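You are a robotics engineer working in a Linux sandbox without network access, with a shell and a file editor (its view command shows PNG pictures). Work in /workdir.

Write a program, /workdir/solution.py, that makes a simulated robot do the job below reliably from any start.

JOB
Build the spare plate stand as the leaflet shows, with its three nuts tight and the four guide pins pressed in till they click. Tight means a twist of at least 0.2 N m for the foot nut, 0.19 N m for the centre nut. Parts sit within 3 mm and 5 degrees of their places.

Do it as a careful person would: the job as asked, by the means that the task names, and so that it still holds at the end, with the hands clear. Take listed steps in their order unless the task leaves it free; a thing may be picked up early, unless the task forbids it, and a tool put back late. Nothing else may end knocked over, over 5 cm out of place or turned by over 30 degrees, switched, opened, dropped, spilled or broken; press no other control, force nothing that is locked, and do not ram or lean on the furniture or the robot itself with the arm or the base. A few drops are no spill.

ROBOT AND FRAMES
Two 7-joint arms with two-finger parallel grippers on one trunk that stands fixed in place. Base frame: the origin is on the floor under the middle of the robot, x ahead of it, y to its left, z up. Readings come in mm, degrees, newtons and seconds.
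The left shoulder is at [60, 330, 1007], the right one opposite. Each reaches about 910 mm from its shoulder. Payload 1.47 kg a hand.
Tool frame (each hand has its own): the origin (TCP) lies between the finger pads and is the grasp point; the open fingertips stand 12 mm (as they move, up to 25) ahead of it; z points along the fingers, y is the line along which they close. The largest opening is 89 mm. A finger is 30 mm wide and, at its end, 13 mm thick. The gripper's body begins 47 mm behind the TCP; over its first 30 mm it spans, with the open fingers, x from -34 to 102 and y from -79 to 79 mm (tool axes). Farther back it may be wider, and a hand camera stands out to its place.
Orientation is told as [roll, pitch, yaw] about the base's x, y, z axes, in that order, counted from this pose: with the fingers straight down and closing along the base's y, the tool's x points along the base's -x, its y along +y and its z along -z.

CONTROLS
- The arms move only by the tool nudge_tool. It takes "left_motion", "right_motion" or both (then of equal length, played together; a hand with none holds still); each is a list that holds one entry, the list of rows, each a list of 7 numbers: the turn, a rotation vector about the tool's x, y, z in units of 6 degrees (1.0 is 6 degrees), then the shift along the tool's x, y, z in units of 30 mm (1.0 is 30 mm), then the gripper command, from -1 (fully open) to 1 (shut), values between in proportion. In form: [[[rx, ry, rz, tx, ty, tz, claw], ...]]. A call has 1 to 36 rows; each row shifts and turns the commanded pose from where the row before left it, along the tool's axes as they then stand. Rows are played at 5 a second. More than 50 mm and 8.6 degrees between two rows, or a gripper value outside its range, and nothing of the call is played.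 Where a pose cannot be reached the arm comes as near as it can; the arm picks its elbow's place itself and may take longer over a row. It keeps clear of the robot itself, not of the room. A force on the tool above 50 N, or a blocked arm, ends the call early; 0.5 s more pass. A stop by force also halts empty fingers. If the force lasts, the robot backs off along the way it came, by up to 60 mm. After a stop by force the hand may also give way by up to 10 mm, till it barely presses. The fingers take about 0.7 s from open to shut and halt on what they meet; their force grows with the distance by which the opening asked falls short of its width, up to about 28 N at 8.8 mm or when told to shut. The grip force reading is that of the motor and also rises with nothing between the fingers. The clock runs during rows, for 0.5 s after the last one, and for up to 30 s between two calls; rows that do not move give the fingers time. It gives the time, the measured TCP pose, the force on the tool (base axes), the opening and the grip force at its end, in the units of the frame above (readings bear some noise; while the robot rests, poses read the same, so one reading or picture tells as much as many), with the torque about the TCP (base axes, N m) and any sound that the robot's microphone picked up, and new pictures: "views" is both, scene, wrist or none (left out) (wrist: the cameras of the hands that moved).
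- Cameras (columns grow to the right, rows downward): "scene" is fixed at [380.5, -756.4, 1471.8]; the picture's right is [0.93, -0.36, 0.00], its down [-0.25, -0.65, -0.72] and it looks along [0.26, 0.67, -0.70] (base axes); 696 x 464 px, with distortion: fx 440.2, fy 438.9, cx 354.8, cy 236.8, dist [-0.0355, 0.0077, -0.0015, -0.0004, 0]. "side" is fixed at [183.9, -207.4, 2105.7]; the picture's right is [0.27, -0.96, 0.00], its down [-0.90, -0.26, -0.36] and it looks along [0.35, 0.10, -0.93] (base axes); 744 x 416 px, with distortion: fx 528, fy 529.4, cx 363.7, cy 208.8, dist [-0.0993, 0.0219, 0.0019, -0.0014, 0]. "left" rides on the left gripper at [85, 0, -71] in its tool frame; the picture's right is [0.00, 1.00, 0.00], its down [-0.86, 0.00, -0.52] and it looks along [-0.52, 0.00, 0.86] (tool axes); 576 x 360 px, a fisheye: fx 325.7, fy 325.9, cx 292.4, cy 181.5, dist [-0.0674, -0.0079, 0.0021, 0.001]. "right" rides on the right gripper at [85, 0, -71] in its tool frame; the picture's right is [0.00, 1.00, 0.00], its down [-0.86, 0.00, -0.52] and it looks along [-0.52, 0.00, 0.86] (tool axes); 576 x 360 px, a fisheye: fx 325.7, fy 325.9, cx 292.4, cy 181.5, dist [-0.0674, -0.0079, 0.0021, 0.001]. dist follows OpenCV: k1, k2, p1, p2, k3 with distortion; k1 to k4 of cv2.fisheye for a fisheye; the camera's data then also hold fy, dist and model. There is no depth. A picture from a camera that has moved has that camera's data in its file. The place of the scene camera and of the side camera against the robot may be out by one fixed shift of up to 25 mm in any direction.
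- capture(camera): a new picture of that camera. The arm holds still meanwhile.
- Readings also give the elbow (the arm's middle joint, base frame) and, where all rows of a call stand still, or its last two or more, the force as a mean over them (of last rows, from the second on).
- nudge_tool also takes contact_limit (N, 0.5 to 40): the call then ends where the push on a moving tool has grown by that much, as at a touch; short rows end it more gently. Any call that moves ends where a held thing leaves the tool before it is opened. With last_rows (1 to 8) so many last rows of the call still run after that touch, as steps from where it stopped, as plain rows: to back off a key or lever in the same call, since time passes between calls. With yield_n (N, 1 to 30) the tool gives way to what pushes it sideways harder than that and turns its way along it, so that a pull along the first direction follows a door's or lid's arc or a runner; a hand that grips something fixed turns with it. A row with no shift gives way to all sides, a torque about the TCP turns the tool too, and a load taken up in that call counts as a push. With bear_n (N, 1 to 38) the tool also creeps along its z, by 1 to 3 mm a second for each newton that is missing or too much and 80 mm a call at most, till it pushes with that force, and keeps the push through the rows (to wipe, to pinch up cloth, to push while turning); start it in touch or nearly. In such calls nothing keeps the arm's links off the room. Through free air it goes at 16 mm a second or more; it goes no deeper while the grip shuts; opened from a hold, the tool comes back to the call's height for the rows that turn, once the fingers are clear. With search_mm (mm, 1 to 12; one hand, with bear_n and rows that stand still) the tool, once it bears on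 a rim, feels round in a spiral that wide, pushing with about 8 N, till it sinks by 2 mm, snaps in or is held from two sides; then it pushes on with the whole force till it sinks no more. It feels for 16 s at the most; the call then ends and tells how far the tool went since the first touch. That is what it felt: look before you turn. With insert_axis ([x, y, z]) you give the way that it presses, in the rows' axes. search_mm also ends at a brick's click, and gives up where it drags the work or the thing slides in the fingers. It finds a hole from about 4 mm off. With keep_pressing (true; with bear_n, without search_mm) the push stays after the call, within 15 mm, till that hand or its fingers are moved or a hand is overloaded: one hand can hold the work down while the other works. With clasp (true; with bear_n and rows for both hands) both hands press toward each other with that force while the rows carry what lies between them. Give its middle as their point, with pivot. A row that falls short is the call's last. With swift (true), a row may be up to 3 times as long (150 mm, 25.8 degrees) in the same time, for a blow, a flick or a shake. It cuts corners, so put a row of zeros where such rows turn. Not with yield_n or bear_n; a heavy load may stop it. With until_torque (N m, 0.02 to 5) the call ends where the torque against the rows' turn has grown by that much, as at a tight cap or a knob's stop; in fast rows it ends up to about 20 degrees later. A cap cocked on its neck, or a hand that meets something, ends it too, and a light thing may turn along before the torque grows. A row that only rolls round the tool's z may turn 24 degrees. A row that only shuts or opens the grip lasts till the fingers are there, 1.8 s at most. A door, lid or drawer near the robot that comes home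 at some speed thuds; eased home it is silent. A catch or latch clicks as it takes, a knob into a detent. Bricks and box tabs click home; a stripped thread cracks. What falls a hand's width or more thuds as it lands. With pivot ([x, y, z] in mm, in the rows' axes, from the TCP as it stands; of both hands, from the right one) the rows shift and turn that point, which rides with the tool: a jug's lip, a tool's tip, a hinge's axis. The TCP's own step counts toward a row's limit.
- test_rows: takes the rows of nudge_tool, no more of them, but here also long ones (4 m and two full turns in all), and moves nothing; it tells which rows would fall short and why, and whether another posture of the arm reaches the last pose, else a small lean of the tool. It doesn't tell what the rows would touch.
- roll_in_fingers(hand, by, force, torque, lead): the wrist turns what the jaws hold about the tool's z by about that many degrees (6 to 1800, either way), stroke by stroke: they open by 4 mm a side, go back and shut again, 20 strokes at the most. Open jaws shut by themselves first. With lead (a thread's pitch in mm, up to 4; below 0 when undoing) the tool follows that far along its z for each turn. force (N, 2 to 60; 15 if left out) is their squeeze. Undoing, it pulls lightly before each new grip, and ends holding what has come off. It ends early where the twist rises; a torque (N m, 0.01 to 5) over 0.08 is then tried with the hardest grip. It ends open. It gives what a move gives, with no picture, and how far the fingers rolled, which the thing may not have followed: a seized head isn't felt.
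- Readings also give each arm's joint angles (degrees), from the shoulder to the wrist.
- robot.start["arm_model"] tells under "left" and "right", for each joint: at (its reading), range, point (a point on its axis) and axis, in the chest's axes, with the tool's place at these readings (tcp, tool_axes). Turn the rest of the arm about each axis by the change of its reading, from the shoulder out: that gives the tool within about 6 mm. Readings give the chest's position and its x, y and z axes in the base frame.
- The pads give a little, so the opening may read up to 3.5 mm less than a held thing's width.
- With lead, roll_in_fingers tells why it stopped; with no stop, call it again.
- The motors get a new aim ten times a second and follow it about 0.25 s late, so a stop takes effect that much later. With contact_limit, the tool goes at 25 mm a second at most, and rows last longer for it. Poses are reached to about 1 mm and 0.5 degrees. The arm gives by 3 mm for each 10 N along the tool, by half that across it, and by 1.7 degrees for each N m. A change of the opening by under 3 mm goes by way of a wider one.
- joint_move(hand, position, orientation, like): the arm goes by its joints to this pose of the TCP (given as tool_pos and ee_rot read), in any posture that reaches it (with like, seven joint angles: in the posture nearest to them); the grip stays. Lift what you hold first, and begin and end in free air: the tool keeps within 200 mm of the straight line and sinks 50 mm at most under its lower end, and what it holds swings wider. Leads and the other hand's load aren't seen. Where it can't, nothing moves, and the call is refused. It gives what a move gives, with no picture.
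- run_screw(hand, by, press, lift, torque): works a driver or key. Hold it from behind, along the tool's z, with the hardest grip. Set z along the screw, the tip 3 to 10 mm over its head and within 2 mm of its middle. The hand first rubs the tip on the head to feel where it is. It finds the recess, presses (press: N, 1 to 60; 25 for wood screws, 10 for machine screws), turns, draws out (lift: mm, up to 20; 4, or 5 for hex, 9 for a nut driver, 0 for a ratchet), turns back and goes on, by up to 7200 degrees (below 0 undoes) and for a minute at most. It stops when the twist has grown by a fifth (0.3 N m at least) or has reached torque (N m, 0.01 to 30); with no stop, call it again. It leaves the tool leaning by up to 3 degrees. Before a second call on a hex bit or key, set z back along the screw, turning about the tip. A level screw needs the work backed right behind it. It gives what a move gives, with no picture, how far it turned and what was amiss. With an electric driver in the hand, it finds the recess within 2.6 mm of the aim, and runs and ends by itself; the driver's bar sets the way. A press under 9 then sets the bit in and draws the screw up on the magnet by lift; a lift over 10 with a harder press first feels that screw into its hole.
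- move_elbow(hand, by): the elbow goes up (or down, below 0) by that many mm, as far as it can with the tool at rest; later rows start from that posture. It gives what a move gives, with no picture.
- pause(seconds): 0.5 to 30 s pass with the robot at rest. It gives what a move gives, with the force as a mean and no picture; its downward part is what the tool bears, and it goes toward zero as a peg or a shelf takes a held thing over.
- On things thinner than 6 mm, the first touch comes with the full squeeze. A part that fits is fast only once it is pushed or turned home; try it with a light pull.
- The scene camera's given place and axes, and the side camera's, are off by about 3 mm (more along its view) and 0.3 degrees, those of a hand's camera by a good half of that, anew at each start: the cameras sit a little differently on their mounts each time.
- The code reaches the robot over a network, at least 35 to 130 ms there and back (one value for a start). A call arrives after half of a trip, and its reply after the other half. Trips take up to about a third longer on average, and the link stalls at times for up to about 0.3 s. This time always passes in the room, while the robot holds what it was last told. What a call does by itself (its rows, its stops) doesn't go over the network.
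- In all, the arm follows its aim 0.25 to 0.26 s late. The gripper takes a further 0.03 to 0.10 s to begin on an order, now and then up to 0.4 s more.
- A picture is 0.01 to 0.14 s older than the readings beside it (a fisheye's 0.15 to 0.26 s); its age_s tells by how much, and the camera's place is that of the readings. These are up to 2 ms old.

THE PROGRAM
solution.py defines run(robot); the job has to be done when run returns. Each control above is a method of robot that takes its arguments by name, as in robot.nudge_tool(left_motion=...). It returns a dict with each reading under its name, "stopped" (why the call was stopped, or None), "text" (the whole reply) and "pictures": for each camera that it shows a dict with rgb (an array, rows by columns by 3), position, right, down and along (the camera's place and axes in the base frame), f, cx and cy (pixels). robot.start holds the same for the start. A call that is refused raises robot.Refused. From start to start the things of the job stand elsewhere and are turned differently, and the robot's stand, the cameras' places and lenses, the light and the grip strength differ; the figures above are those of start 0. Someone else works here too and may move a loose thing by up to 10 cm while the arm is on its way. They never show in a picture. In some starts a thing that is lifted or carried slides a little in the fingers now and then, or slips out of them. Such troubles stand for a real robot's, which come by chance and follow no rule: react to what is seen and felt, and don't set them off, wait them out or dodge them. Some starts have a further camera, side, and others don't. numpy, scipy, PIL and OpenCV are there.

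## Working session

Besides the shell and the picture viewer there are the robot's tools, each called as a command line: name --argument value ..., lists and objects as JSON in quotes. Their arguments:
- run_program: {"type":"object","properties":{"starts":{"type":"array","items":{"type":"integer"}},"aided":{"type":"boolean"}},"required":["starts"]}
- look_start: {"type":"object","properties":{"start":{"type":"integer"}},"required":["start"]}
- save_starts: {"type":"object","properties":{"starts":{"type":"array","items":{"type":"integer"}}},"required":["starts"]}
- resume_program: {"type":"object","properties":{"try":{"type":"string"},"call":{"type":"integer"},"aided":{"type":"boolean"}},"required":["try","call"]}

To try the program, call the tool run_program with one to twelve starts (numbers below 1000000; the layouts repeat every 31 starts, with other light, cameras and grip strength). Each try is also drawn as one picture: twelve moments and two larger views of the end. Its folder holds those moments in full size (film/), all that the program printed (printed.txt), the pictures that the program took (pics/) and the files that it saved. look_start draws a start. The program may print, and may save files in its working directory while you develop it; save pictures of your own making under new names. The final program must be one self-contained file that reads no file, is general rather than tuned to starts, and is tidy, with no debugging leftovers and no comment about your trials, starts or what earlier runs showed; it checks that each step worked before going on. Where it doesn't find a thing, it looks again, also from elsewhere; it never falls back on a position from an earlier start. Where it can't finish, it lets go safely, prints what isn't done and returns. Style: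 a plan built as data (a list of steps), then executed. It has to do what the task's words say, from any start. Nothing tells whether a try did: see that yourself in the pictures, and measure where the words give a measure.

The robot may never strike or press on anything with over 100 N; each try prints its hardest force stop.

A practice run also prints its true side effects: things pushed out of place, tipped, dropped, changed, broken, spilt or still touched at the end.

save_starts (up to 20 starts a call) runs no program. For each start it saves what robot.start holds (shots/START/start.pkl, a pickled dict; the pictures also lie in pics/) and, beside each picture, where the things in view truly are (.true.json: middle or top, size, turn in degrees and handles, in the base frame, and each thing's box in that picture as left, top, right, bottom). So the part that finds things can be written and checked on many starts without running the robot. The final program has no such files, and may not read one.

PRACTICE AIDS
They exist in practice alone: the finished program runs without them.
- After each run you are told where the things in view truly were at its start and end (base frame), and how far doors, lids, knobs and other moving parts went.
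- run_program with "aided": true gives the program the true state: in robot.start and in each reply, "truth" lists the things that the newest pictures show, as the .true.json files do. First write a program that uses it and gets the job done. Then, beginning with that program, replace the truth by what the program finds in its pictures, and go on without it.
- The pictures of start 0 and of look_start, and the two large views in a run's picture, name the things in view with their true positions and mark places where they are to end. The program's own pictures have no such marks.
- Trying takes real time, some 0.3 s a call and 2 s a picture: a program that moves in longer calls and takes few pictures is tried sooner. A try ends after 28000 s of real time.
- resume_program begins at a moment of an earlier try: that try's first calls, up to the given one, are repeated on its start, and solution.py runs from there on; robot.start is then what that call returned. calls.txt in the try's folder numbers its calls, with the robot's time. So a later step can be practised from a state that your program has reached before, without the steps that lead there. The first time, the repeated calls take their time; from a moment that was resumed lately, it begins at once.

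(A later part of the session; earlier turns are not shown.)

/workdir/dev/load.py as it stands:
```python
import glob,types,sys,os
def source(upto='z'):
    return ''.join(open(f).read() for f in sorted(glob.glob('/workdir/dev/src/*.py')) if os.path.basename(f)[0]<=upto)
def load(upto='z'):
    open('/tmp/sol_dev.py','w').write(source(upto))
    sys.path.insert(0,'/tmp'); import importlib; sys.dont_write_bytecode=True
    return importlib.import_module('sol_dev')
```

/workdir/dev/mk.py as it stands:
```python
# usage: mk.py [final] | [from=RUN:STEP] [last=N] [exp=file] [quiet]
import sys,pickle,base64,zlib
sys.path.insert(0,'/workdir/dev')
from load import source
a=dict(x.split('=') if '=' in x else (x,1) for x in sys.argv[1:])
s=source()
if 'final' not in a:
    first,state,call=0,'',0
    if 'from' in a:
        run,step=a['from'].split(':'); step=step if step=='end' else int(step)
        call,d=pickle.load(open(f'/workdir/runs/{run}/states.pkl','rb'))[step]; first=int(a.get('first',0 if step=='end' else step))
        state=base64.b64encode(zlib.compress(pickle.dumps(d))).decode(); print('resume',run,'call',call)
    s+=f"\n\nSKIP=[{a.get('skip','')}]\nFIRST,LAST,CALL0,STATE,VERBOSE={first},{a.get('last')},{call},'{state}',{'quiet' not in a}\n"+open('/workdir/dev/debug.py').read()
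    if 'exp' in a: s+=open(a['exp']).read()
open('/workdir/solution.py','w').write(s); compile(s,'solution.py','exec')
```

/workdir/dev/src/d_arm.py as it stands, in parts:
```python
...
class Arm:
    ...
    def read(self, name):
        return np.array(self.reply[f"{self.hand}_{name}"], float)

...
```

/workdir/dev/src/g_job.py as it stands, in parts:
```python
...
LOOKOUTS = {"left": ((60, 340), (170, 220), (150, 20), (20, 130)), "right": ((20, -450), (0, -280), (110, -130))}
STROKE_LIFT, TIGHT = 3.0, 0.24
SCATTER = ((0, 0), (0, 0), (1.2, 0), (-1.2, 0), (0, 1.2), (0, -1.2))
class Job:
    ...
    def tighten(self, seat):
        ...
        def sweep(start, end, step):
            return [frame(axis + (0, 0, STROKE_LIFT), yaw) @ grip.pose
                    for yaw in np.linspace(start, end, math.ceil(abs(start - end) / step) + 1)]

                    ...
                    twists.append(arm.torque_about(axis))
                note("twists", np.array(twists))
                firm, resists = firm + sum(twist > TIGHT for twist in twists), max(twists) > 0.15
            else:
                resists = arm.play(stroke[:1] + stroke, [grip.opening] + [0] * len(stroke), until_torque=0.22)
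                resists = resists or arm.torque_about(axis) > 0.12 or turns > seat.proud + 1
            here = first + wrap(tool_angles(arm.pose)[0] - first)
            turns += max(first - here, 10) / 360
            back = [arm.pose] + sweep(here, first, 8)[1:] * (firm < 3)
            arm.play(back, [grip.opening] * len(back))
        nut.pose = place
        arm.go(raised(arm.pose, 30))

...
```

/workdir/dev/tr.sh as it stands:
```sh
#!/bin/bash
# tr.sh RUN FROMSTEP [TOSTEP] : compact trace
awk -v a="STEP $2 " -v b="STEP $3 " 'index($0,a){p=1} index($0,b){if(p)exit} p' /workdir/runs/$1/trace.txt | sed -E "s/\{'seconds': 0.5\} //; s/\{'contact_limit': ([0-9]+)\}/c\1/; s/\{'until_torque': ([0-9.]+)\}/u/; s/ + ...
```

```bash
cd /workdir && dev/tr.sh 017_start16 7 10 | grep "^ *\[" | cut -c1-170; dev/tr.sh 017_start11 1 2 | grep "^ *\[" | cut -c1-170 | tail -18; dev/tr.sh 017_start11 7 10 | grep "^ *\[" | cut -c1-170
```

```text
 [73 136] STEP 7 put the slide in the column
 [73 136] plan fit left slide [716.19 25.16 740. 0. 0. 168.98] lean 18.0 cost 3.68 goal [580.01 -125.62 834.01] cpu 0.17
 [76 141] fit approach fit slide [715.94 25.63 740. 0. 0. 168.78] change [-0.26 0.46 0. 0. 0. -0.2 ] sup 0.8
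 [83 150] load slide [711.16 26.22 736.5 -0.07 -2.4 168.88] change [-5.11 0.02 2.3 -0.08 -2.4 0.14] sup 0.89 mid [713.02 25.8 781.96] ([716.0 25.0 786.0] -11.0 0)
 [87 158] load slide [579.88 -124.98 907.98 0.2 -0.68 89.65] change [-0.83 0.25 0.24 -0.1 -0.68 0.03] sup 0.83 mid [580.04 -125.52 953.47] ([580.0 -129.0 958.0] -90.0 2)
 [87 158] fit set_in take_aim column [579.81 -126.13 753. 0. -0.01 89.87] change [-0.19 -0.51 -0.01 0. -0. 0.07] sup 0.9
 [90 160] load slide [579.66 -125.84 899.38 -0.3 0.54 89.62] change [0.94 -0.07 -0.27 0.03 0.72 0.01] sup 0.82 mid [579.43 -125.41 944.88] ([579.0 -128.0 948.0] -90.0 3)
 [90 160] fit set_in take_aim column [579.99 -126.13 752.99 0. -0.01 89.84] change [0.18 0. -0.01 0. -0. -0.03] sup 0.95
 [92 163] error [0.17 -0.48 58.87]
 [93 164] height 49.79
 [94 165] height 48.89
 [95 166] height 48.89
 [98 169] load slide [579.55 -125.95 898.75 0.29 -0.17 89.99] change [0.22 0.06 -0.23 -0.06 0.09 0.11] sup 0.83 mid [579.78 -126.08 944.24] ([580.0 -129.0 948.0] -90.0 3)
 [98 169] fit set_in take_aim column [579.87 -126.13 752.99 0. -0.01 89.95] change [-0.12 -0. -0. -0. -0. 0.11] sup 0.86
 [99 170] error [0.38 -0.5 58.86]
 [100 171] height 49.87
 [101 173] height 49.47
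 [104 175] load slide [579.47 -128.84 897.75 0.57 1.62 90.27] change [4.23 0.07 -0.4 -0.09 2.09 -0.35] sup 0.81 mid [579.91 -127.55 943.23] ([580.0 -129.0 945.0] -90.0 3)
 [104 175] fit set_in take_aim column [579.82 -125.96 752.98 0. -0.01 89.9 ] change [-0.05 0.18 -0. -0. -0. -0.06] sup 0.88
 [107 178] error [1.1 -0.97 58.48]
 [108 179] height 52.56
 [111 182] load slide [579.1 -122.85 897.15 0.24 -0.62 90.22] change [-0.03 -0.08 -0.55 -0.04 -0.04 -0.04] sup 0.82 mid [579.29 -123.34 942.64] ([579.0 -124.0 944.0] -90.
 [111 182] fit set_in take_aim column [579.87 -125.91 752.99 -0. -0. 89.91] change [0.05 0.05 0.01 -0. -0. 0.01] sup 0.95
 [113 185] error [-0.59 -0.22 59.28]
 [114 186] height 51.29
 [115 187] height 52.7
 [118 189] load slide [578.84 -125. 894.69 0.36 -0.75 90.09] change [-0. 0.43 -0.15 -0.29 -0.14 -0.1 ] sup 0.83 mid [579.13 -125.59 940.18] ([579.0 -127.0 942.0] -90.0 1)
 [118 189] fit set_in take_aim column [579.82 -126.11 752.99 -0. -0. 89.78] change [-0.06 -0.2 0. 0. -0. -0.12] sup 0.9
 [121 193] error [-0.07 1.42 58.82]
 [122 194] height 50.52
 [123 195] height 49.92
 [124 198] height -1.19
 [128 201] fit carry_out set_in slide [580.46 -125.49 834.01 0. -0. 89.48] change [0.65 0.63 0.02 0. 0. -0.3 ] sup 0.74
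 [128 201] STEP 8 lay the carrier on the slide
 [128 201] plan fit right carrier [556.96 -339.81 751.19 -0.16 -0.02 91.27] lean 0.0 cost 2.96 goal [580.46 -125.49 902.01] cpu 0.25
 [132 212] fit approach fit carrier [557.29 -339.45 750.14 0.08 -0.63 91.26] change [0.33 0.36 -1.05 0.6 0.25 -0.01] sup 0.91
 [138 220] load carrier [557.95 -339.71 751.14 0.04 -0.25 91.42] change [-0.33 -0.15 -0.89 -0.04 0.55 -0.02] sup 0.77 mid [557.95 -339.75 759.64] ([558.0 -340.0 760.0] -8
 [142 230] load carrier [582.06 -124.85 945.27 0.1 0.3 -90.97] change [0.92 0.49 0.06 -0.06 0.36 -0.02] sup 0.83 mid [582.04 -124.9 953.77] ([582.0 -124.0 955.0] 89.0 0)
 [142 230] fit set_in take_aim slide [580.46 -125.49 834.01 0. -0. 89.48] change [0. -0. -0. 0. 0. -0.] sup 0.0
 [145 233] load carrier [579.3 -125.56 935.93 0.11 0.33 -90.45] change [-0.31 0.15 -0.15 -0.01 0.03 -0.01] sup 0.85 mid [579.28 -125.61 944.43] ([579.0 -125.0 945.0] 90.0
 [145 233] fit set_in take_aim slide [580.46 -125.49 834.01 0. -0. 89.48] change [0. -0. -0. 0. 0. -0.] sup 0.0
 [148 236] error [0.84 0.63 28.01]
 [149 237] height 14.61
 [150 239] height 0.41
 [154 243] fit carry_out set_in carrier [580.31 -125.29 901.96 -0. 0. -90.46] change [-0.15 0.2 -0.06 0. 0. 0.06] sup 0.84
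 [154 243] STEP 9 put on the centre nut
 [154 243] plan fit right centre nut [829.6 -41.46 740. 0. 0. 0. ] lean 32.0 cost 6.2 goal [580.46 -125.49 912.01] cpu 0.29
 [157 249] plan fit right centre nut [830.5 -40.96 740. 0. 0. 0. ] lean 32.0 cost 6.25 goal [580.46 -125.49 912.01] cpu 0.27
 [160 252] fit approach fit centre nut [830.56 -40.93 740. 0. 0. 0. ] change [0.06 0.03 0. 0. 0. 0. ] sup 0.85
 [168 261] load centre nut [831.02 -41.74 739.12 -0.17 -0.38 0.31] change [-1.99 0.15 2.35 -0.03 0.05 -0.04] sup 0.89 mid [830.97 -41.72 745.62] ([831.0 -42.0 747.0] 35.0
 [172 267] load centre nut [579.01 -127.4 943.99 -0.42 0.41 -0.52] change [-0.64 0.28 0.71 -0.08 -0.93 -0.11] sup 0.96 mid [579.06 -127.35 950.49] ([579.0 -127.0 953.0] 3
 [172 267] fit set_in take_aim slide [580.46 -125.49 834.01 0. -0. 89.48] change [0. -0. -0. 0. 0. -0.] sup 0.0
 [175 270] load centre nut [580.7 -125.12 935.43 -0.13 0.15 -0.62] change [-0.39 -0.19 0. 0.06 -0.31 0.09] sup 0.96 mid [580.72 -125.11 941.93] ([581.0 -125.0 944.0] 34.0
 [175 270] fit set_in take_aim slide [580.46 -125.49 834.01 0. -0. 89.48] change [0. -0. -0. 0. 0. -0.] sup 0.0
 [177 272] error [-0.26 0.27 16.42]
 [178 273] height 6.37
 [179 274] height 5.08
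 [183 278] fit carry_out set_in centre nut [580. -125.64 917.04 0. 0. -0.52] change [-0.46 -0.15 0.03 -0. -0. -0. ] sup 0.92
 [46 77] leaflet [737.32 -267.5 740. 0. 0. 90.02]
 [46 77] leaflet's board [737.32 -267.5 740. 0. 0. -89.98]
 [46 77] base [480.05 24.62 740. 0. 0. 89.92]
 [46 77] column [683.6 255.64 740. 0. 0. 92.27]
 [46 77] carrier [515.7 -219.96 746.85 -4.38 -2.01 175.85]
 [46 77] slide [618.86 68.88 740. 0. 0. 42.15]
 [46 77] parts holder [480.24 -380.83 740. 0. 0. 0.08]
 [46 77] wooden rest [493.05 -225.44 740. 0. 0. 105.01]
 [46 77] rail [433.01 332.81 740. 0. 0. 119.46]
 [46 77] rail [551.04 316.67 740. 0. 0. 158.58]
 [46 77] foot nut [526.24 248.15 740. 0. 0. 0. ]
 [46 77] foot nut [761.81 -1.78 740. 0. 0. 0. ]
 [46 77] guide pin [570.41 -62.87 740. 0. 0. 0. ]
 [46 77] guide pin [527.82 -500.19 740. 0. 0. 0. ]
 [46 77] guide pin [382.9 -343.13 740. 0. 0. 0. ]
 [46 77] guide pin [570.41 -62.87 740. 0. 0. 0. ]
 [46 77] centre nut [440.91 231.37 740. 0. 0. 0. ]
 [46 77] mounts [1.18 0.36 2.96 -0.09 -0.02 0.24 0. 0. 0. ] [0.32 0.25 -0.3 -0.17 -0.04 -0.06 -0.73 -0.58 0. ]
 [74 133] STEP 7 put the slide in the column
 [74 133] plan fit left slide [618.86 68.88 740. 0. 0. 42.15] lean 0.0 cost 3.25 goal [480.15 25.01 833.98] cpu 0.31
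 [77 140] fit approach fit slide [618.22 68.07 740. 0. 0. 41.94] change [-0.64 -0.81 0. 0. 0. -0.21] sup 0.75
 [83 147] load slide [617.22 65.74 738.09 0.06 1.23 42.17] change [-2.21 0.4 2.65 -0.14 -1.03 -0.07] sup 0.82 mid [617.98 66.36 783.58] ([620.0 68.0 786.0] -138.0 0)
 [87 156] load slide [480.04 24.81 914.23 0.24 -0.07 -90.06] change [1.21 0.04 -0.55 -0.02 -0.01 0.14] sup 0.86 mid [479.85 24.86 959.73] ([480.0 23.0 961.0] 90.0 1)
 [87 156] fit set_in take_aim column [480.48 25.31 753. -0. 0.01 90. ] change [0.32 0.3 0.02 -0. -0. 0.04] sup 0.97
 [90 158] load slide [479.79 24.33 898.36 -0.23 -0.13 -90.03] change [0.28 0.02 0.18 0.04 0.06 -0.04] sup 0.84 mid [479.98 24.43 943.86] ([480.0 23.0 946.0] 90.0 1)
 [90 158] fit set_in take_aim column [480.49 25.2 753.01 -0. 0.01 89.88] change [0.01 -0.11 0.01 -0. -0. -0.12] sup 0.97
 [93 161] error [-0.79 0.21 58.44]
 [94 162] height 51.44
 [95 163] height 49.54
 [96 166] height -1.36
 [100 170] fit carry_out set_in slide [480.94 24.73 833.95 0. -0.01 -89.89] change [0.46 -0.48 -0.06 -0. 0. 0.24] sup 0.81
 [100 170] STEP 8 lay the carrier on the slide
 [101 178] STEP 8 lay the carrier on the slide
 [102 184] STEP 8 lay the carrier on the slide
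```

```bash
cd /workdir && sed -n 1,200p dev/vt.py | grep -n "def overlay" -A22; OMP_NUM_THREADS=1 python dev/vv.py 017_start16 76 83 90 128
```

```text
9:def overlay(v,kind,P,size=420,others=None,dots=True):
10-    px=v.project(apply(P,kind.skin)); lo,hi=px.min(0)-8,px.max(0)+8; c=(lo+hi)/2; sc=min(size/(hi-lo).max(),10)
11-    M=np.array([[sc,0,size/2-sc*c[0]],[0,sc,size/2-sc*c[1]]])
12-    im=cv2.warpAffine(np.clip((v.image**2-4),0,255).astype(np.uint8)[...,::-1],M,(size,size),flags=cv2.INTER_CUBIC).copy()
13-    pts,_=outline(kind,P,v,others or Solids())
14-    if dots:
15-      for p in v.project(apply(P,pts)): cv2.circle(im,tuple(np.round((M@np.r_[p,1])*16).astype(int)),14,(255,0,255) if kind not in(PIN,) else (255,255,0),-1,cv2.LINE_AA,4)
16-    return im
17-def sheet(ims,cols,f='/tmp/a.png'):
18-    ims=list(ims)
19-    while len(ims)%cols: ims.append(ims[0]*0)
20-    cv2.imwrite(f,np.vstack([np.hstack(ims[i:i+cols]) for i in range(0,len(ims),cols)]))
21-def loadrun(run):
22-    out,tr=pickle.load(open(f'/workdir/runs/{run}/data.pkl','rb'))
23-    V=[(o[0],o[1],View(o[2],fingers(o[4]).at(o[3]),np.eye(4))) for o in out]
24-    B=tpose([t for t in tr if t['name']=='stand base'][0])
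25-    for h in HANDS:
26-        m,P,sup=calibrate(B,[v for t,hh,v in V if hh==h and t=='cal'],Solids())
27-        for t,hh,v in V:
28-            if hh==h: v.mount=m
29-    return V,tr,P
```

View /tmp/a.png

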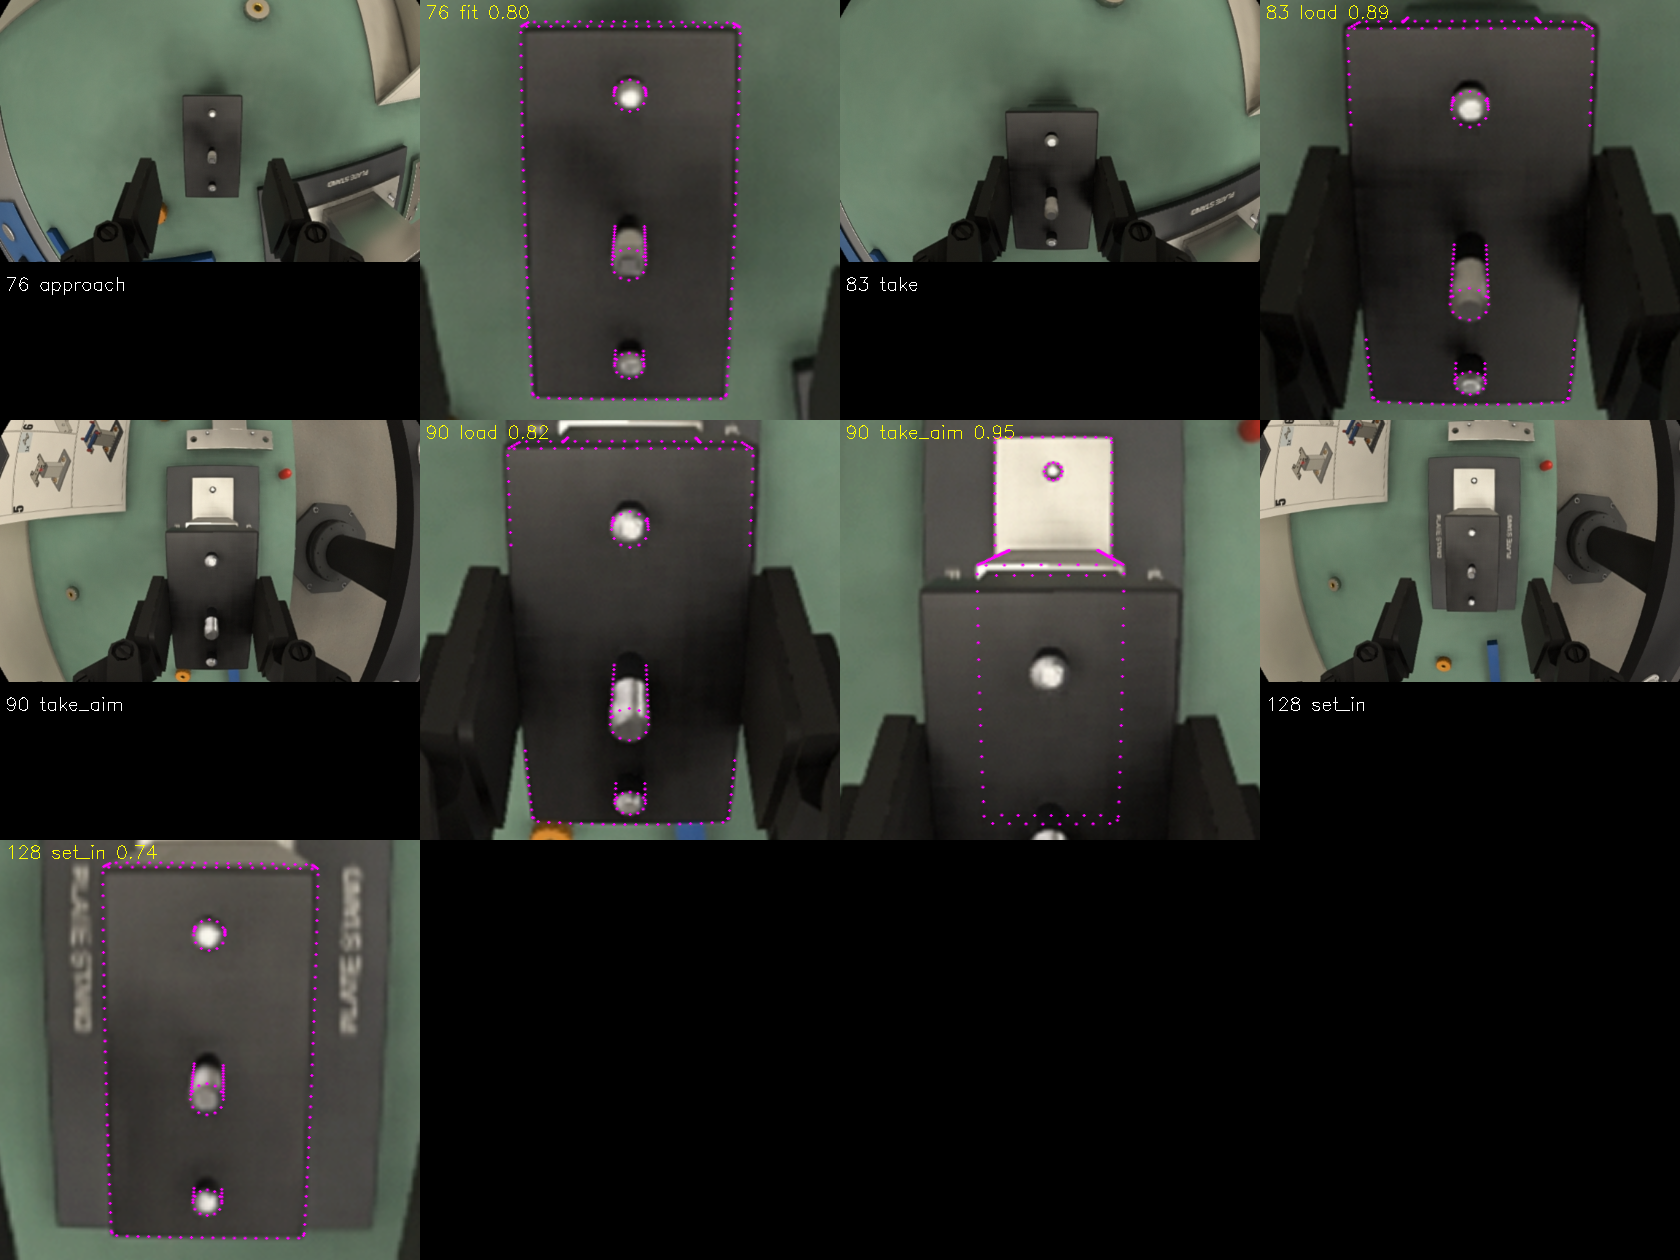

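```bash
cd /workdir && python - <<'EOF'
def sub(f,a,b):
    s=open(f).read(); assert s.count(a)==1,(f,a,s.count(a)); open(f,'w').write(s.replace(a,b))
f='dev/src/g_job.py'
sub(f,'''            back = [arm.pose] + sweep(here, first, 8)[1:] * (firm < 3)
''','''            back = [arm.pose] + (sweep(here, first, 8)[1:] if firm < 3 else [])
''')
sub(f,"STROKE_LIFT, TIGHT = 3.0, 0.24","STROKE_LIFT, TIGHT = 3.0, 0.22")
EOF
python dev/mk.py quiet from=017_start14:10
```

```text
resume 017_start14 call 144
```

resume_program --try "017_start14" --call 144 --aided true

```text
start 14: the program ran to its end; ended at 710 s after 299 calls; force stops 0; side effects: ps pin is still touched; picture: runs/018_start14/film.png
truly, at the start (base frame, mm): stand column middle [734.0, 87.0, 808.0], turned -4.0 degrees; stand slide middle [574.0, 202.0, 785.0], turned 108.0 degrees; nest carrier middle [495.0, -324.0, 760.0], turned -85.0 degrees; nest rail middle [431.0, 143.0, 748.0], turned 106.0 degrees; nest rail middle [678.0, 340.0, 748.0], turned -2.0 degrees; foot nut middle [599.0, -306.0, 748.0], turned 14.0 degrees; foot nut middle [791.0, 197.0, 748.0], turned -79.0 degrees; centre nut middle [523.0, 102.0, 746.0], turned -154.0 degrees; guide pin middle [456.0, -539.0, 759.0], turned -127.0 degrees; guide pin middle [608.0, -468.0, 759.0], turned 89.0 degrees; guide pin middle [439.0, -199.0, 759.0], turned 62.0 degrees; guide pin middle [612.0, -378.0, 759.0], turned -98.0 degrees; stand base middle [530.0, -75.0, 757.0], turned -90.0 degrees; wooden rest middle [495.0, -324.0, 746.0], turned -85.0 degrees; parts holder middle [530.0, -480.0, 748.0], turned -90.0 degrees; leaflet middle [784.0, -365.0, 873.0], turned -90.0 degrees
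truly, at the end (base frame, mm): stand column middle [530.0, -75.0, 821.0], turned -90.0 degrees; stand slide middle [530.0, -75.0, 880.0], turned 89.0 degrees; nest carrier middle [529.0, -75.0, 912.0], turned 89.0 degrees; nest rail middle [560.0, -75.0, 921.0], turned 89.0 degrees; nest rail middle [498.0, -75.0, 921.0], turned -91.0 degrees; foot nut middle [599.0, -306.0, 748.0], turned 14.0 degrees; foot nut middle [791.0, 197.0, 748.0], turned -79.0 degrees; centre nut middle [529.0, -75.0, 920.0], turned 173.0 degrees; guide pin middle [481.0, -14.0, 925.0], turned -112.0 degrees; guide pin middle [580.0, -14.0, 925.0], turned 116.0 degrees; guide pin middle [664.0, -355.0, 747.0], turned 109.0 degrees; guide pin middle [478.0, -136.0, 924.0], turned -85.0 degrees; stand base middle [530.0, -75.0, 757.0], turned -90.0 degrees; tin lid middle [430.0, 538.0, 757.0], turned -90.0 degrees; wooden rest middle [494.0, -324.0, 746.0], turned -85.0 degrees; steriliser tin middle [430.0, 752.0, 758.0], turned -90.0 degrees
lay a rail: the right arm was stopped in row 14 (right hand): the held thing left the tool; the commanded pose is now the measured one
lay a rail: the fingers did not get hold of the rail
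END call 443 t 710 real 846 cpu 25
```

```bash
cd /workdir && grep twists runs/018_start14/trace.txt; W=175 dev/tr.sh 018_start14 11 15 | grep -v "pause\| c8 .*w[23][0-9].[0-9] 0.[0-9] $" | sed -E 's/; the commanded.*//' | head -150
```

```text
  [198 406] twists [0.02 0.08 0.22 0.23 0.13 0.15 0.05 0.12 0.23 0.24 0.13 0.09]
 [200 408] STEP 11 lay a rail
 [200 408] plan fit right rail [431.54 143.53 740. 0. 0. 105.53] lean 10.0 cost 4.7 goal [561.22 -74.73 911.82] cpu 1.21
201 413.9 l19 [395.4 449.6 1079.1] [0.1 0.0 -179.9] F[-0.2 0.2 -0.2] T[0.03 -0.01 0.04] w88.8 0.0 
202 419.8 r26 [425.3 170.3 829.3] [-0.2 10.1 -74.9] F[0.3 0.4 0.3] T[-0.04 -0.02 0.0] w29.8 0.0 
 [204 421] fit approach fit rail [431.17 143.7 740. 0. 0. 105.45] change [-0.37 0.17 0. 0. 0. -0.08] sup 1.0
207 425.3 r1 [424.0 170.9 769.8] [-0.2 10.4 -74.5] F[-1.0 0.1 0.1] T[-0.01 0.02 0.01] w29.8 0.0 
208 426.1 r1 [422.9 170.3 770.2] [0.0 9.7 -74.5] F[0.3 -0.3 -0.3] T[0.04 0.01 0.0] w29.8 0.0 
209 427.1 r1 [421.7 170.9 770.1] [0.0 9.7 -74.5] F[0.5 -0.8 0.6] T[-0.03 -0.01 -0.02] w18.0 28.0 
 [211 428] load rail [430.01 143.14 740.19 0.03 0.68 105.6 ] change [-0.33 -0.06 0.2 0.05 -0.38 -0.1 ] sup 1.0 mid [429.99 143.23 748.19] ([430.0 143.0 748.0] 106.0 0)
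212 429.8 r3 [421.4 172.2 795.3] [0.0 9.8 -74.5] F[0.5 -0.9 -1.6] T[0.05 0.0 0.06] w18.0 28.3 
213 433.2 r15 [536.4 -8.9 1004.0] [0.4 10.3 -87.3] F[0.7 -0.5 1.1] T[0.04 0.02 0.02] w0.0 22.9 STOP row 14 (right): the held thing left the tool ['heard: thud']
lay a rail: the right arm was stopped in row 14 (right hand): the held thing left the tool
 [215 434] DROP [('stand column' [530.0 -75.0 821.0] 0) ('stand slide' [530.0 -76.0 879.0] 0) ('nest carrier' [530.0 -76.0 911.0] 0) ('nest rail' [475.0 70.0 757.0] 8) ('nest 
216 435.5 r2 [536.1 -8.3 1032.0] [0.1 10.4 -87.3] F[0.3 -0.1 0.2] T[0.01 0.02 0.02] w0.0 23.0 
 [216 436] STEP 11 lay a rail
217 438.9 r14 [604.0 -204.2 1034.2] [-0.3 31.1 179.8] F[0.6 0.5 0.2] T[-0.02 -0.01 0.0] w88.7 0.1 
220 443.2 r7 [493.5 -357.1 1037.7] [-0.2 31.0 179.9] F[-0.3 0.2 0.8] T[0.02 -0.02 -0.01] w88.7 0.1 
 [222 444] plan fit right rail [476.5 71.02 740. 0. 0. 101.61] lean 10.0 cost 4.71 goal [561.22 -74.73 911.82] cpu 0.98
223 451.1 r20 [468.3 98.3 827.8] [-0.2 9.9 -78.4] F[-0.1 -0.8 -0.1] T[-0.03 -0.03 -0.02] w30.3 0.0 
 [225 452] fit approach fit rail [475.25 71.62 740. 0. 0. 100.53] change [-1.25 0.6 0. 0. 0. -1.08] sup 0.63
228 456.6 r1 [468.8 100.0 770.3] [0.2 9.9 -79.8] F[-0.6 -0.7 0.0] T[0.05 0.03 0.01] w30.3 0.0 
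229 457.7 r1 [468.8 99.9 770.3] [0.2 9.9 -79.8] F[-0.2 0.4 0.6] T[-0.05 0.01 -0.01] w17.9 27.9 
 [231 459] load rail [475.14 70.16 744.49 -0.26 1.21 100.59] change [-1.16 0.27 -4.3 0.02 -1.11 -0.43] sup 0.82 mid [475.08 70.32 752.48] ([474.0 70.0 757.0] 100.0 8)
232 460.4 r3 [469.3 99.1 795.5] [0.2 10.0 -79.8] F[-0.5 -0.3 -0.5] T[0.04 0.02 0.01] w17.9 27.7 
233 463.3 r10 [562.6 -43.8 966.5] [-0.5 11.0 -90.7] F[-0.7 0.2 -0.3] T[-0.02 0.01 0.0] w17.9 27.8 
 [235 464] load rail [563.37 -74.11 939.88 0.48 2.58 89.64] change [0.54 -0.14 -0.03 -0.01 -2.38 0.21] sup 0.85 mid [563.44 -73.75 947.88] ([563.0 -75.0 952.0] 90.0 7)
 [235 464] fit set_in take_aim carrier [530.13 -75.55 901.81 0. 0. -91.1 ] change [0.4 -0.96 -0.01 0. 0. -0.83] sup 0.87
236 465.7 r1 [562.1 -47.1 955.4] [0.6 13.8 -91.3] F[-0.2 0.1 -0.5] T[0.0 0.0 0.02] w17.9 28.0 
 [238 467] load rail [562.41 -76.29 928.32 -0.48 2.08 88.82] change [-0.53 -0.1 -1.22 0.03 -2.29 -0.03] sup 0.84 mid [562.35 -76. 936.32] ([562.0 -77.0 940.0] 89.0 4)
 [238 467] fit set_in take_aim carrier [530.21 -75.51 901.8 -0. 0. -91.11] change [0.08 0.03 -0.01 0. 0. -0.02] sup 0.92
239 468.1 r1 [560.5 -47.4 950.9] [-0.1 16.0 -91.4] F[0.3 0.2 -0.4] T[0.02 -0.01 -0.02] w17.9 27.5 
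240 468.9 r1 [561.5 -49.7 950.4] [-0.3 15.5 -91.4] F[-0.4 0.5 -1.4] T[0.03 0.0 -0.05] w17.9 27.7 
241 469.6 r1 [561.3 -47.8 950.2] [0.4 15.9 -91.2] F[-0.2 0.8 -0.4] T[0.0 0.0 -0.02] w17.9 27.6 
 [241 470] error [-0.25 0.57 10.73]
242 470.6 r1 c8 [562.3 -47.8 941.1] [-0.3 15.7 -91.3] F[-1.3 0.6 2.4] T[-0.02 0.1 -0.03] w17.9 27.8 
 [242 471] height 1.73
243 471.4 r1 c10 [562.3 -47.9 941.1] [-0.1 15.8 -91.2] F[-2.8 -0.1 9.1] T[-0.05 0.23 0.01] w17.9 28.1 
 [243 471] height 1.68
244 473.2 r1 [562.2 -47.9 941.1] [-0.2 15.7 -91.3] F[-0.7 -0.8 0.7] T[-0.03 -0.03 0.01] w29.7 0.0 
245 474.2 r2 [561.0 -47.7 961.1] [-0.2 15.7 -91.3] F[-0.6 0.8 -0.1] T[0.01 0.01 -0.01] w29.7 0.0 
 [247 475] fit carry_out set_in rail [561.46 -76.1 911.78 0. -0. 88.72] change [-0.24 0.03 -0.01 -0. 0. -0.17] sup 1.0
 [247 475] STEP 12 lay a rail
 [247 475] plan fit left rail [679.31 339.61 740. 0. 0. 177.95] lean 10.0 cost 4.52 goal [498.71 -74.9 911.8 ] cpu 0.3
248 479.8 r17 [400.0 -449.7 1080.4] [-0.1 0.0 179.9] F[0.1 0.3 -1.1] T[0.0 0.02 0.0] w88.8 0.0 
249 483.8 l17 [707.3 339.0 830.4] [0.0 9.8 177.9] F[1.1 -0.2 1.3] T[0.01 -0.02 0.01] w29.6 0.1 
 [251 485] fit approach fit rail [678.42 339.45 740. 0. 0. 177.9 ] change [-0.89 -0.16 0. 0. 0. -0.05] sup 1.0
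254 489.3 l1 [707.7 338.4 769.7] [0.2 10.3 178.2] F[-1.1 -0.5 -0.2] T[0.01 0.02 0.02] w29.6 0.0 
255 490.4 l1 [707.7 338.6 769.6] [0.2 10.3 178.2] F[-0.5 -0.8 0.4] T[-0.02 0.0 -0.01] w0.2 22.5 
lay a rail: the fingers did not get hold of the rail
256 491.4 l2 [706.9 338.1 800.2] [0.1 10.3 178.2] F[0.4 -0.2 -0.7] T[0.02 0.0 0.03] w0.2 22.9 
 [256 491] STEP 12 lay a rail
257 494.6 l12 [555.7 263.8 1034.6] [-0.2 31.0 179.7] F[0.0 0.8 0.5] T[0.0 -0.02 -0.02] w88.6 0.0 
 [259 496] plan fit left rail [623.01 315.44 740. 0. 0. 165.51] lean 10.0 cost 4.57 goal [498.71 -74.9 911.8 ] cpu 0.45
260 500.1 l10 [650.0 309.1 829.8] [0.3 10.2 165.6] F[0.6 0.2 -0.9] T[-0.02 -0.02 -0.04] w30.4 0.0 
 [262 501] fit approach fit rail [622.41 315.56 740. 0. 0. 165.45] change [-0.6 0.12 0. 0. 0. -0.06] sup 1.0
265 505.6 l1 [650.6 308.6 770.6] [0.0 10.1 165.4] F[0.8 0.2 0.4] T[-0.01 0.02 0.0] w30.4 0.1 
266 506.6 l1 [650.5 308.8 770.4] [0.0 10.1 165.4] F[-0.4 -0.7 0.2] T[-0.03 -0.02 0.03] w17.8 27.6 
 [268 508] load rail [622.6 316.14 740.23 -0.01 -0.45 165.42] change [-0.3 -0.05 0.16 0.02 -0.55 -0.02] sup 1.0 mid [622.66 316.12 748.23] ([623.0 316.0 748.0] -14.0 0)
269 509.3 l3 [650.0 309.1 795.3] [0.0 10.1 165.4] F[-1.1 0.0 -0.8] T[0.01 -0.04 0.02] w17.8 27.7 
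270 514.1 l20 [499.4 -102.5 972.1] [0.1 10.6 89.1] F[0.2 0.3 -0.8] T[-0.03 0.01 0.0] w17.8 27.8 
 [272 515] load rail [499.97 -72.86 940.97 0.14 0.43 89.08] change [-0.9 -0.15 0.65 0.04 0.38 0.02] sup 0.98 mid [499.99 -72.8 948.97] ([500.0 -74.0 950.0] -91.0 1)
 [272 515] fit set_in take_aim carrier [530.44 -74.92 901.82 0. -0. -91.39] change [0.23 0.59 0.03 -0. -0. -0.28] sup 0.87
273 516.5 l1 [498.0 -104.4 959.0] [0.0 10.2 88.6] F[-1.2 -0.5 -1.6] T[0.01 -0.02 0.0] w17.8 27.8 
 [275 518] load rail [498.8 -74.83 926.93 -0.03 0.09 88.61] change [-0.04 0.13 0.14 -0.02 0.07 -0. ] sup 1.0 mid [498.79 -74.81 934.93] ([499.0 -76.0 936.0] -91.0 0)
 [275 518] fit set_in take_aim carrier [530.39 -74.95 901.83 0. -0. -91.43] change [-0.05 -0.03 0.01 -0. -0. -0.04] sup 0.88
276 518.8 l1 [498.3 -103.7 953.6] [0.0 10.2 88.6] F[0.2 -0.1 -0.2] T[-0.03 0.0 0.0] w17.8 27.6 
 [276 519] error [0.2 0.14 10.6 ]
277 519.8 l1 c8 [498.4 -103.7 943.3] [0.0 10.1 88.6] F[1.2 0.0 1.8] T[-0.08 0.01 0.0] w17.8 27.5 
 [277 520] height 0.35
278 520.8 l1 [498.5 -103.7 943.3] [0.1 10.1 88.1] F[0.0 0.0 -0.1] T[0.02 0.01 -0.01] w29.5 0.0 
279 521.8 l2 [498.3 -104.1 970.5] [0.0 10.2 88.1] F[0.4 -0.2 0.2] T[0.02 0.02 -0.02] w29.5 0.0 
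 [281 523] fit carry_out set_in rail [499.41 -73.86 911.86 -0. 0. 88.49] change [0.5 0.3 0.03 0. 0. -0.07] sup 0.99
 [281 523] STEP 13 put in a pin
 [281 523] plan fit left guide pin [438.9 -198.86 740. 0. 0. 0. ] lean 18.0 cost 2.87 goal [578.83 -138.18 903.83] cpu 1.17
282 530.2 l25 [443.0 -198.8 839.8] [-0.2 18.0 -179.9] F[-0.1 -0.1 0.6] T[-0.03 0.01 0.03] w25.7 0.0 
 [284 531] fit approach fit guide pin [438.55 -199.3 740. 0. 0. 0. ] change [-0.35 -0.44 0. 0. 0. 0. ] sup 0.96
287 535.7 l1 [443.9 -199.3 782.4] [0.3 17.8 179.8] F[-0.2 0.6 0.3] T[-0.02 -0.01 0.01] w25.7 0.1 
288 536.8 l1 [443.9 -199.4 782.3] [0.4 17.8 -179.7] F[-0.1 1.3 -1.0] T[0.01 0.01 0.03] w13.7 27.7 
 [290 538] load guide pin [437.46 -199.57 737.78 -0.36 0.11 0.16] change [-1.68 -0.05 2.47 0.01 0.09 0.03] sup 0.95 mid [437.49 -199.44 757.28] ([439.0 -199.0 760.0] 62.0 0)
291 539.4 l3 [442.5 -200.0 807.0] [0.4 17.8 -179.7] F[0.0 0.2 -0.8] T[0.01 0.02 -0.02] w13.7 27.7 
292 543.1 l13 [583.0 -141.6 979.0] [-0.3 18.3 148.3] F[-0.7 0.3 -0.7] T[0.02 -0.01 0.01] w13.7 27.4 
 [294 544] load guide pin [577.59 -137.79 933.01 0.36 -1.35 -31.69] change [-1.09 -0.13 1.56 0.04 0.96 0.07] sup 0.95 mid [577.13 -137.66 952.5 ] ([579.0 -139.0 957.0] 30.0 1)
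 [294 544] fit set_in take_aim carrier [529.8 -75.18 901.86 0. -0. -91.45] change [-0.59 -0.23 0.03 0. -0. -0.01] sup 0.85
295 545.5 l1 [584.5 -142.4 967.2] [0.2 16.6 149.0] F[0.3 0.9 -0.3] T[-0.02 0.0 0.0] w13.7 27.3 
 [297 546] load guide pin [577.18 -137.66 918.81 -0. -0.24 -31.21] change [-1.19 -0.01 1.75 0.01 0.59 0.01] sup 0.95 mid [577.11 -137.62 938.31] ([580.0 -139.0 944.0] 31.0 1)
 [297 546] fit set_in take_aim carrier [529.79 -75.16 901.87 0. -0. -91.41] change [-0.02 0.02 0. -0. 0. 0.04] sup 0.94
298 547.9 l1 [585.6 -142.7 963.4] [0.1 16.6 148.4] F[-0.3 -0.6 -0.6] T[0.0 0.0 0.02] w13.7 28.3 
 [298 548] error [0.07 0.28 11.34]
299 548.8 l1 c8 [586.1 -143.1 954.5] [0.2 15.9 148.9] F[-1.3 1.7 2.3] T[0.04 0.05 0.02] w13.7 27.7 
 [299 549] height 2.55
300 549.8 l1 [586.0 -143.0 953.3] [0.1 16.4 148.9] F[0.7 0.0 -0.1] T[0.0 0.0 0.0] w25.6 0.0 ['heard: thud']
301 550.8 l2 [586.2 -144.7 982.5] [0.2 16.4 148.9] F[-0.6 0.7 -0.6] T[0.03 -0.01 -0.01] w25.6 0.0 
 [303 552] fit carry_out set_in guide pin [577.54 -138.16 906.89 -0. -0. -31.41] change [-0.71 0.21 0.03 -0. -0. 0. ] sup 0.32
 [303 552] STEP 14 press a pin home
304 556.9 l21 [402.7 451.6 1080.8] [0.3 -0.3 179.9] F[0.2 -0.7 -0.5] T[0.02 0.01 0.02] w88.9 0.0 
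305 560.1 r13 [578.9 -144.8 988.4] [0.2 0.2 -159.9] F[-0.5 0.8 0.8] T[0.0 -0.01 0.03] w0.0 23.0 
306 560.9 r1 [579.5 -143.9 976.4] [-0.1 -0.2 -159.4] F[-0.4 0.2 0.7] T[0.02 0.03 0.02] w0.0 22.6 
307 562.1 r2 c5 [578.6 -142.9 958.4] [0.2 0.1 -159.9] F[0.8 0.5 0.2] T[0.0 -0.03 -0.02] w0.0 23.3 
 [307 562] press 5 [-0.81 0.54 -8.77] [0.8 0.5 0.2] chest axes: [[1.0 0.0 0.0] [0.0 1.0 0.0] [0.0 0.0 1.0]]
308 562.9 r1 [578.3 -143.3 961.3] [0.2 0.1 -159.9] F[-0.4 0.6 0.3] T[0.02 0.03 -0.01] w0.0 22.2 
309 563.7 r1 c10 [579.9 -143.0 959.9] [-0.2 -0.3 -159.4] F[0.3 -0.8 -0.2] T[0.0 0.0 0.01] w0.0 22.4 
 [309 564] press 10 [0.49 0.44 -7.27] [0.3 -0.8 -0.2] chest axes: [[1.0 0.0 0.0] [0.0 1.0 0.0] [0.0 0.0 1.0]]
310 564.5 r1 [579.6 -143.4 962.5] [-0.2 -0.3 -159.4] F[-0.3 0.3 -0.4] T[-0.02 -0.01 0.0] w0.0 23.3 
311 565.2 r1 c15 [580.4 -143.7 959.7] [0.2 0.1 -159.9] F[0.4 0.1 0.3] T[-0.01 -0.01 0.02] w0.0 23.0 
 [311 565] press 15 [0.99 -0.26 -7.47] [0.4 0.1 0.3] chest axes: [[1.0 0.0 0.0] [0.0 1.0 0.0] [0.0 0.0 1.0]]
312 566.0 r1 [579.5 -143.3 961.5] [0.2 0.1 -159.9] F[-0.9 1.3 0.1] T[0.03 0.0 0.0] w0.0 23.1 
313 566.8 r1 c20 [580.5 -144.2 959.5] [-0.4 0.1 -159.9] F[-0.2 -0.3 -0.7] T[0.02 0.01 -0.01] w0.0 22.4 
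 [313 567] press 20 [1.09 -0.76 -7.67] [-0.2 -0.3 -0.7] chest axes: [[1.0 0.0 0.0] [0.0 1.0 0.0] [0.0 0.0 1.0]]
314 567.5 r1 [580.5 -143.6 963.3] [-0.3 0.1 -159.9] F[0.6 0.2 0.7] T[0.01 0.01 0.01] w0.0 22.7 
315 568.3 r1 c25 [579.6 -143.4 958.5] [0.1 -0.1 -159.3] F[0.0 -0.5 0.0] T[-0.02 -0.02 0.0] w0.0 22.7 
 [315 568] press 25 [0.19 0.04 -8.67] [0. -0.5 0. ] chest axes: [[1.0 0.0 0.0] [0.0 1.0 0.0] [0.0 0.0 1.0]]
316 569.1 r1 [579.3 -143.7 960.8] [0.1 -0.2 -159.4] F[-0.2 -0.6 0.1] T[0.0 -0.02 -0.02] w0.0 22.8 
317 569.9 r1 c30 [579.4 -144.1 959.7] [-0.3 0.2 -159.9] F[-0.2 -0.3 -0.4] T[0.02 0.01 -0.03] w0.0 23.0 
 [317 570] press 30 [-0.01 -0.66 -7.47] [-0.2 -0.3 -0.4] chest axes: [[1.0 0.0 0.0] [0.0 1.0 0.0] [0.0 0.0 1.0]]
318 570.6 r1 [578.4 -143.4 962.1] [-0.3 0.2 -159.9] F[0.5 0.5 0.7] T[-0.02 0.03 -0.06] w0.0 22.7 
319 571.4 r1 c35 [580.1 -143.6 959.8] [0.1 -0.1 -159.9] F[-0.8 -0.1 -1.2] T[0.03 0.01 0.02] w0.0 23.2 
 [319 571] press 35 [0.69 -0.16 -7.37] [-0.8 -0.1 -1.2] chest axes: [[1.0 0.0 -0.0001] [0.0 1.0 0.0] [0.0001 0.0 1.0]]
320 572.2 r1 [580.9 -144.1 963.1] [0.1 -0.1 -159.9] F[0.1 0.8 0.6] T[0.0 0.0 0.01] w0.0 22.8 
321 573.1 r2 [579.3 -142.1 990.8] [0.1 0.1 -159.3] F[-1.0 0.1 -1.1] T[0.03 0.02 0.0] w0.0 22.8 
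```

```bash
cd /workdir && W=185 dev/tr.sh 018_start14 15 99 | grep  "^ \[\|click\|heard\|STOP\|c8 .*w1[34]" | sed -E 's/; the commanded.*//; s/chest axes.*//' | grep -v "approach\|take_aim" | head -90; OMP_NUM_THREADS=1 python dev/vv.py 018_start14 284 290 297 303
```

```text
 [321 573] STEP 15 put in a pin
 [321 573] plan fit right guide pin [612.21 -377.35 740. 0. 0. 0. ] lean 0.0 cost 2.17 goal [478.28 -135.91 903.87] cpu 0.66
 [330 584] load guide pin [610.48 -377.35 737.08 -0.16 -1.02 0.35] change [-1.37 0.2 3.96 -0.06 0.92 0.05] sup 1.0 mid [610.13 -377.3 756.57] ([612.0 -378.0 760.0] -98.0 1)
 [334 590] load guide pin [479.72 -135.76 934.35 0.29 -0.73 13.52] change [0.53 -0.23 -1.18 0.05 0.61 -0.08] sup 1.0 mid [479.5 -135.91 953.84] ([481.0 -136.0 956.0] -85.0 1)
 [337 593] load guide pin [479.69 -135.82 923.07 -0.01 0.81 13.43] change [1.2 0.01 -1.44 -0. -0.85 0. ] sup 0.95 mid [479.96 -135.75 942.57] ([480.0 -136.0 943.0] -85.0 2)
 [338 594] error [-0.57 -0.15 11.87]
339 595.5 r1 c8 [470.0 -138.5 948.3] [0.1 -0.6 -166.7] F[0.6 1.1 -1.7] T[-0.02 -0.01 0.01] w14.1 27.8 STOP row 1 (right): contact
 [339 596] height 4.96
 [340 596] height 4.97
 [344 600] fit carry_out set_in guide pin [478.21 -136.78 906.65 -0. -0. 13.52] change [-0.33 -0.88 0.02 0. -0. 0. ] sup 0.93
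 [344 600] STEP 16 press a pin home
347 603.1 r2 c5 [480.9 -141.0 972.8] [0.1 0.0 -155.1] F[-0.6 0.8 0.9] T[0.03 0.02 0.04] w0.0 23.1 STOP row 2 (right): contact
 [347 603] press 5 [0.84 -0.18 5.87] [-0.6 0.8 0.9] stopped in row 2 (right hand): the force on the tool changed by as much as was asked
349 605.2 r2 c10 [480.8 -141.0 971.6] [-0.1 0.3 -155.2] F[1.0 0.1 0.5] T[-0.02 0.0 -0.01] w0.0 23.1 STOP row 2 (right): contact
 [349 605] press 10 [0.74 -0.18 4.67] [1. 0.1 0.5] stopped in row 2 (right hand): the force on the tool changed by as much as was asked
 [351 607] press 15 [1.44 1.12 1.37] [-2.3 0. 14.1] 
 [353 609] press 20 [0.94 0.92 1.07] [-3.6 -2.3 23.1] 
 [355 611] press 25 [0.84 0.32 0.77] [-5.7 -3.8 31.7] 
 [357 612] press 30 [1.24 0.62 0.37] [-5.2 -3.4 40.5] 
 [359 614] press 35 [1.74 0.62 0.07] [-7.7 -4.1 47.3] 
 [361 616] STEP 17 put in a pin
 [361 616] plan fit right guide pin [607.86 -467.3 740. 0. 0. 0. ] lean 0.0 cost 2.17 goal [581.7 -14.53 903.63] cpu 0.33
 [370 627] load guide pin [607.6 -467.14 739.99 0.08 0.02 0.3 ] change [-0.43 0.01 0.12 -0.03 -0.14 0. ] sup 0.95 mid [607.61 -467.17 759.49] ([608.0 -468.0 760.0] 89.0 0)
 [374 635] load guide pin [581.4 -16.2 930.23 0.21 -0.31 28.55] change [-0.56 0.08 2.77 0.02 0.39 -0.05] sup 1.0 mid [581.34 -16.32 949.73] ([582.0 -16.0 951.0] 115.0 0)
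 [377 637] load guide pin [580.39 -14.28 920.25 -0.3 -0.49 28.98] change [-1.09 -0.17 1.43 0.05 0.61 0.07] sup 0.95 mid [580.2 -14.28 939.75] ([582.0 -14.0 942.0] 116.0 0)
 [379 639] error [-0.31 -0.25 11.67]
380 640.1 r1 c8 [591.3 -12.0 950.8] [-0.2 -1.0 -165.6] F[-2.4 -1.7 4.2] T[-0.06 0.09 0.0] w13.6 27.6 
 [380 640] height 4.67
 [381 641] height 3.04
 [385 645] fit carry_out set_in guide pin [580.33 -14.12 906.71 -0. 0. 29.32] change [-0.09 -0.09 0. 0. 0. 0. ] sup 0.98
 [385 645] STEP 18 press a pin home
388 648.4 r2 c5 [582.6 -17.6 972.9] [0.1 0.5 -148.6] F[-0.6 0.5 1.3] T[0.03 -0.01 -0.01] w0.0 21.7 STOP row 2 (right): contact
 [388 648] press 5 [0.16 1.08 5.89] [-0.6 0.5 1.3] stopped in row 2 (right hand): the force on the tool changed by as much as was asked
390 650.6 r2 c10 [584.1 -17.7 971.1] [-0.1 0.3 -149.1] F[-0.4 0.2 1.0] T[0.01 0.04 0.02] w0.0 22.5 STOP row 2 (right): contact
 [390 651] press 10 [1.66 0.98 4.09] [-0.4 0.2 1. ] stopped in row 2 (right hand): the force on the tool changed by as much as was asked
 [392 653] press 15 [1.56 1.08 0.89] [-0.9 -1. 10.8] 
 [394 654] press 20 [2.26 0.88 0.19] [-0.7 -0.2 17.8] 
 [396 656] press 25 [2.16 0.28 -0.51] [1.1 -1.6 23.8] 
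 [398 658] press 30 [0.96 0.38 -0.41] [2.3 -0.1 27.2] 
 [400 659] press 35 [2.46 0.68 -0.71] [3.1 -1.4 33. ] 
 [402 661] STEP 19 put in a pin
 [402 661] plan fit right guide pin [455.93 -538.86 740. 0. 0. 0. ] lean 0.0 cost 2.27 goal [480.43 -12.84 903.71] cpu 0.21
 [411 674] load guide pin [455.88 -538.81 739.46 0.06 0.23 0.23] change [-0.88 -0.09 0.69 0.03 -0.43 -0.03] sup 0.95 mid [455.96 -538.83 758.96] ([456.0 -540.0 760.0] -127.0 1)
 [415 682] load guide pin [480.83 -13.07 930.47 -1.12 -1.75 14.22] change [-0.68 0.16 1.9 -0.02 2.21 0.04] sup 0.9 mid [480.16 -12.85 949.95] ([482.0 -14.0 953.0] -113.0 0)
 [418 684] load guide pin [480.46 -12.47 920.67 0.09 -0.01 14.14] change [-0.08 0.16 0.49 -0.02 -0.11 0.05] sup 0.91 mid [480.47 -12.5 940.17] ([483.0 -13.0 943.0] -113.0 2)
 [419 686] error [0.23 -0.24 11.79]
420 687.0 r1 c8 [475.9 -10.8 950.4] [0.4 -1.8 164.7] F[-1.0 1.6 0.6] T[0.04 0.04 0.03] w14.0 28.2 STOP row 1 (right): contact
 [420 687] height 5.28
 [421 688] height 4.91
 [425 692] fit carry_out set_in guide pin [480.95 -11.97 906.59 -0. 0. 14.31] change [-0.09 0.57 0.01 -0. 0. -0. ] sup 0.81
 [425 692] STEP 20 press a pin home
429 696.8 r2 c5 [483.7 -15.6 974.1] [0.1 0.1 -142.9] F[-0.5 -0.2 -0.5] T[0.02 0.04 -0.03] w0.0 23.1 STOP row 2 (right): contact
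 [429 697] press 5 [0.23 1.31 7.22] [-0.5 -0.2 -0.5] stopped in row 2 (right hand): the force on the tool changed by as much as was asked
431 699.0 r2 c10 [484.6 -16.5 971.8] [0.4 0.1 -143.0] F[-0.2 -0.3 0.3] T[-0.02 -0.01 0.0] w0.0 22.8 STOP row 2 (right): contact
 [431 699] press 10 [1.13 0.41 4.92] [-0.2 -0.3 0.3] stopped in row 2 (right hand): the force on the tool changed by as much as was asked
 [433 701] press 15 [0.63 1.11 1.82] [-0.2 -0.6 14.1] 
 [435 703] press 20 [0.93 1.91 1.22] [-2.1 0.5 21.5] 
 [437 704] press 25 [1.23 2.01 0.92] [-4.2 0.3 29.6] 
 [439 706] press 30 [0.83 2.11 0.32] [-3.6 -1.2 39.1] 
 [441 708] press 35 [1.23 1.81 0.22] [-6.9 -0.6 46. ] 
```

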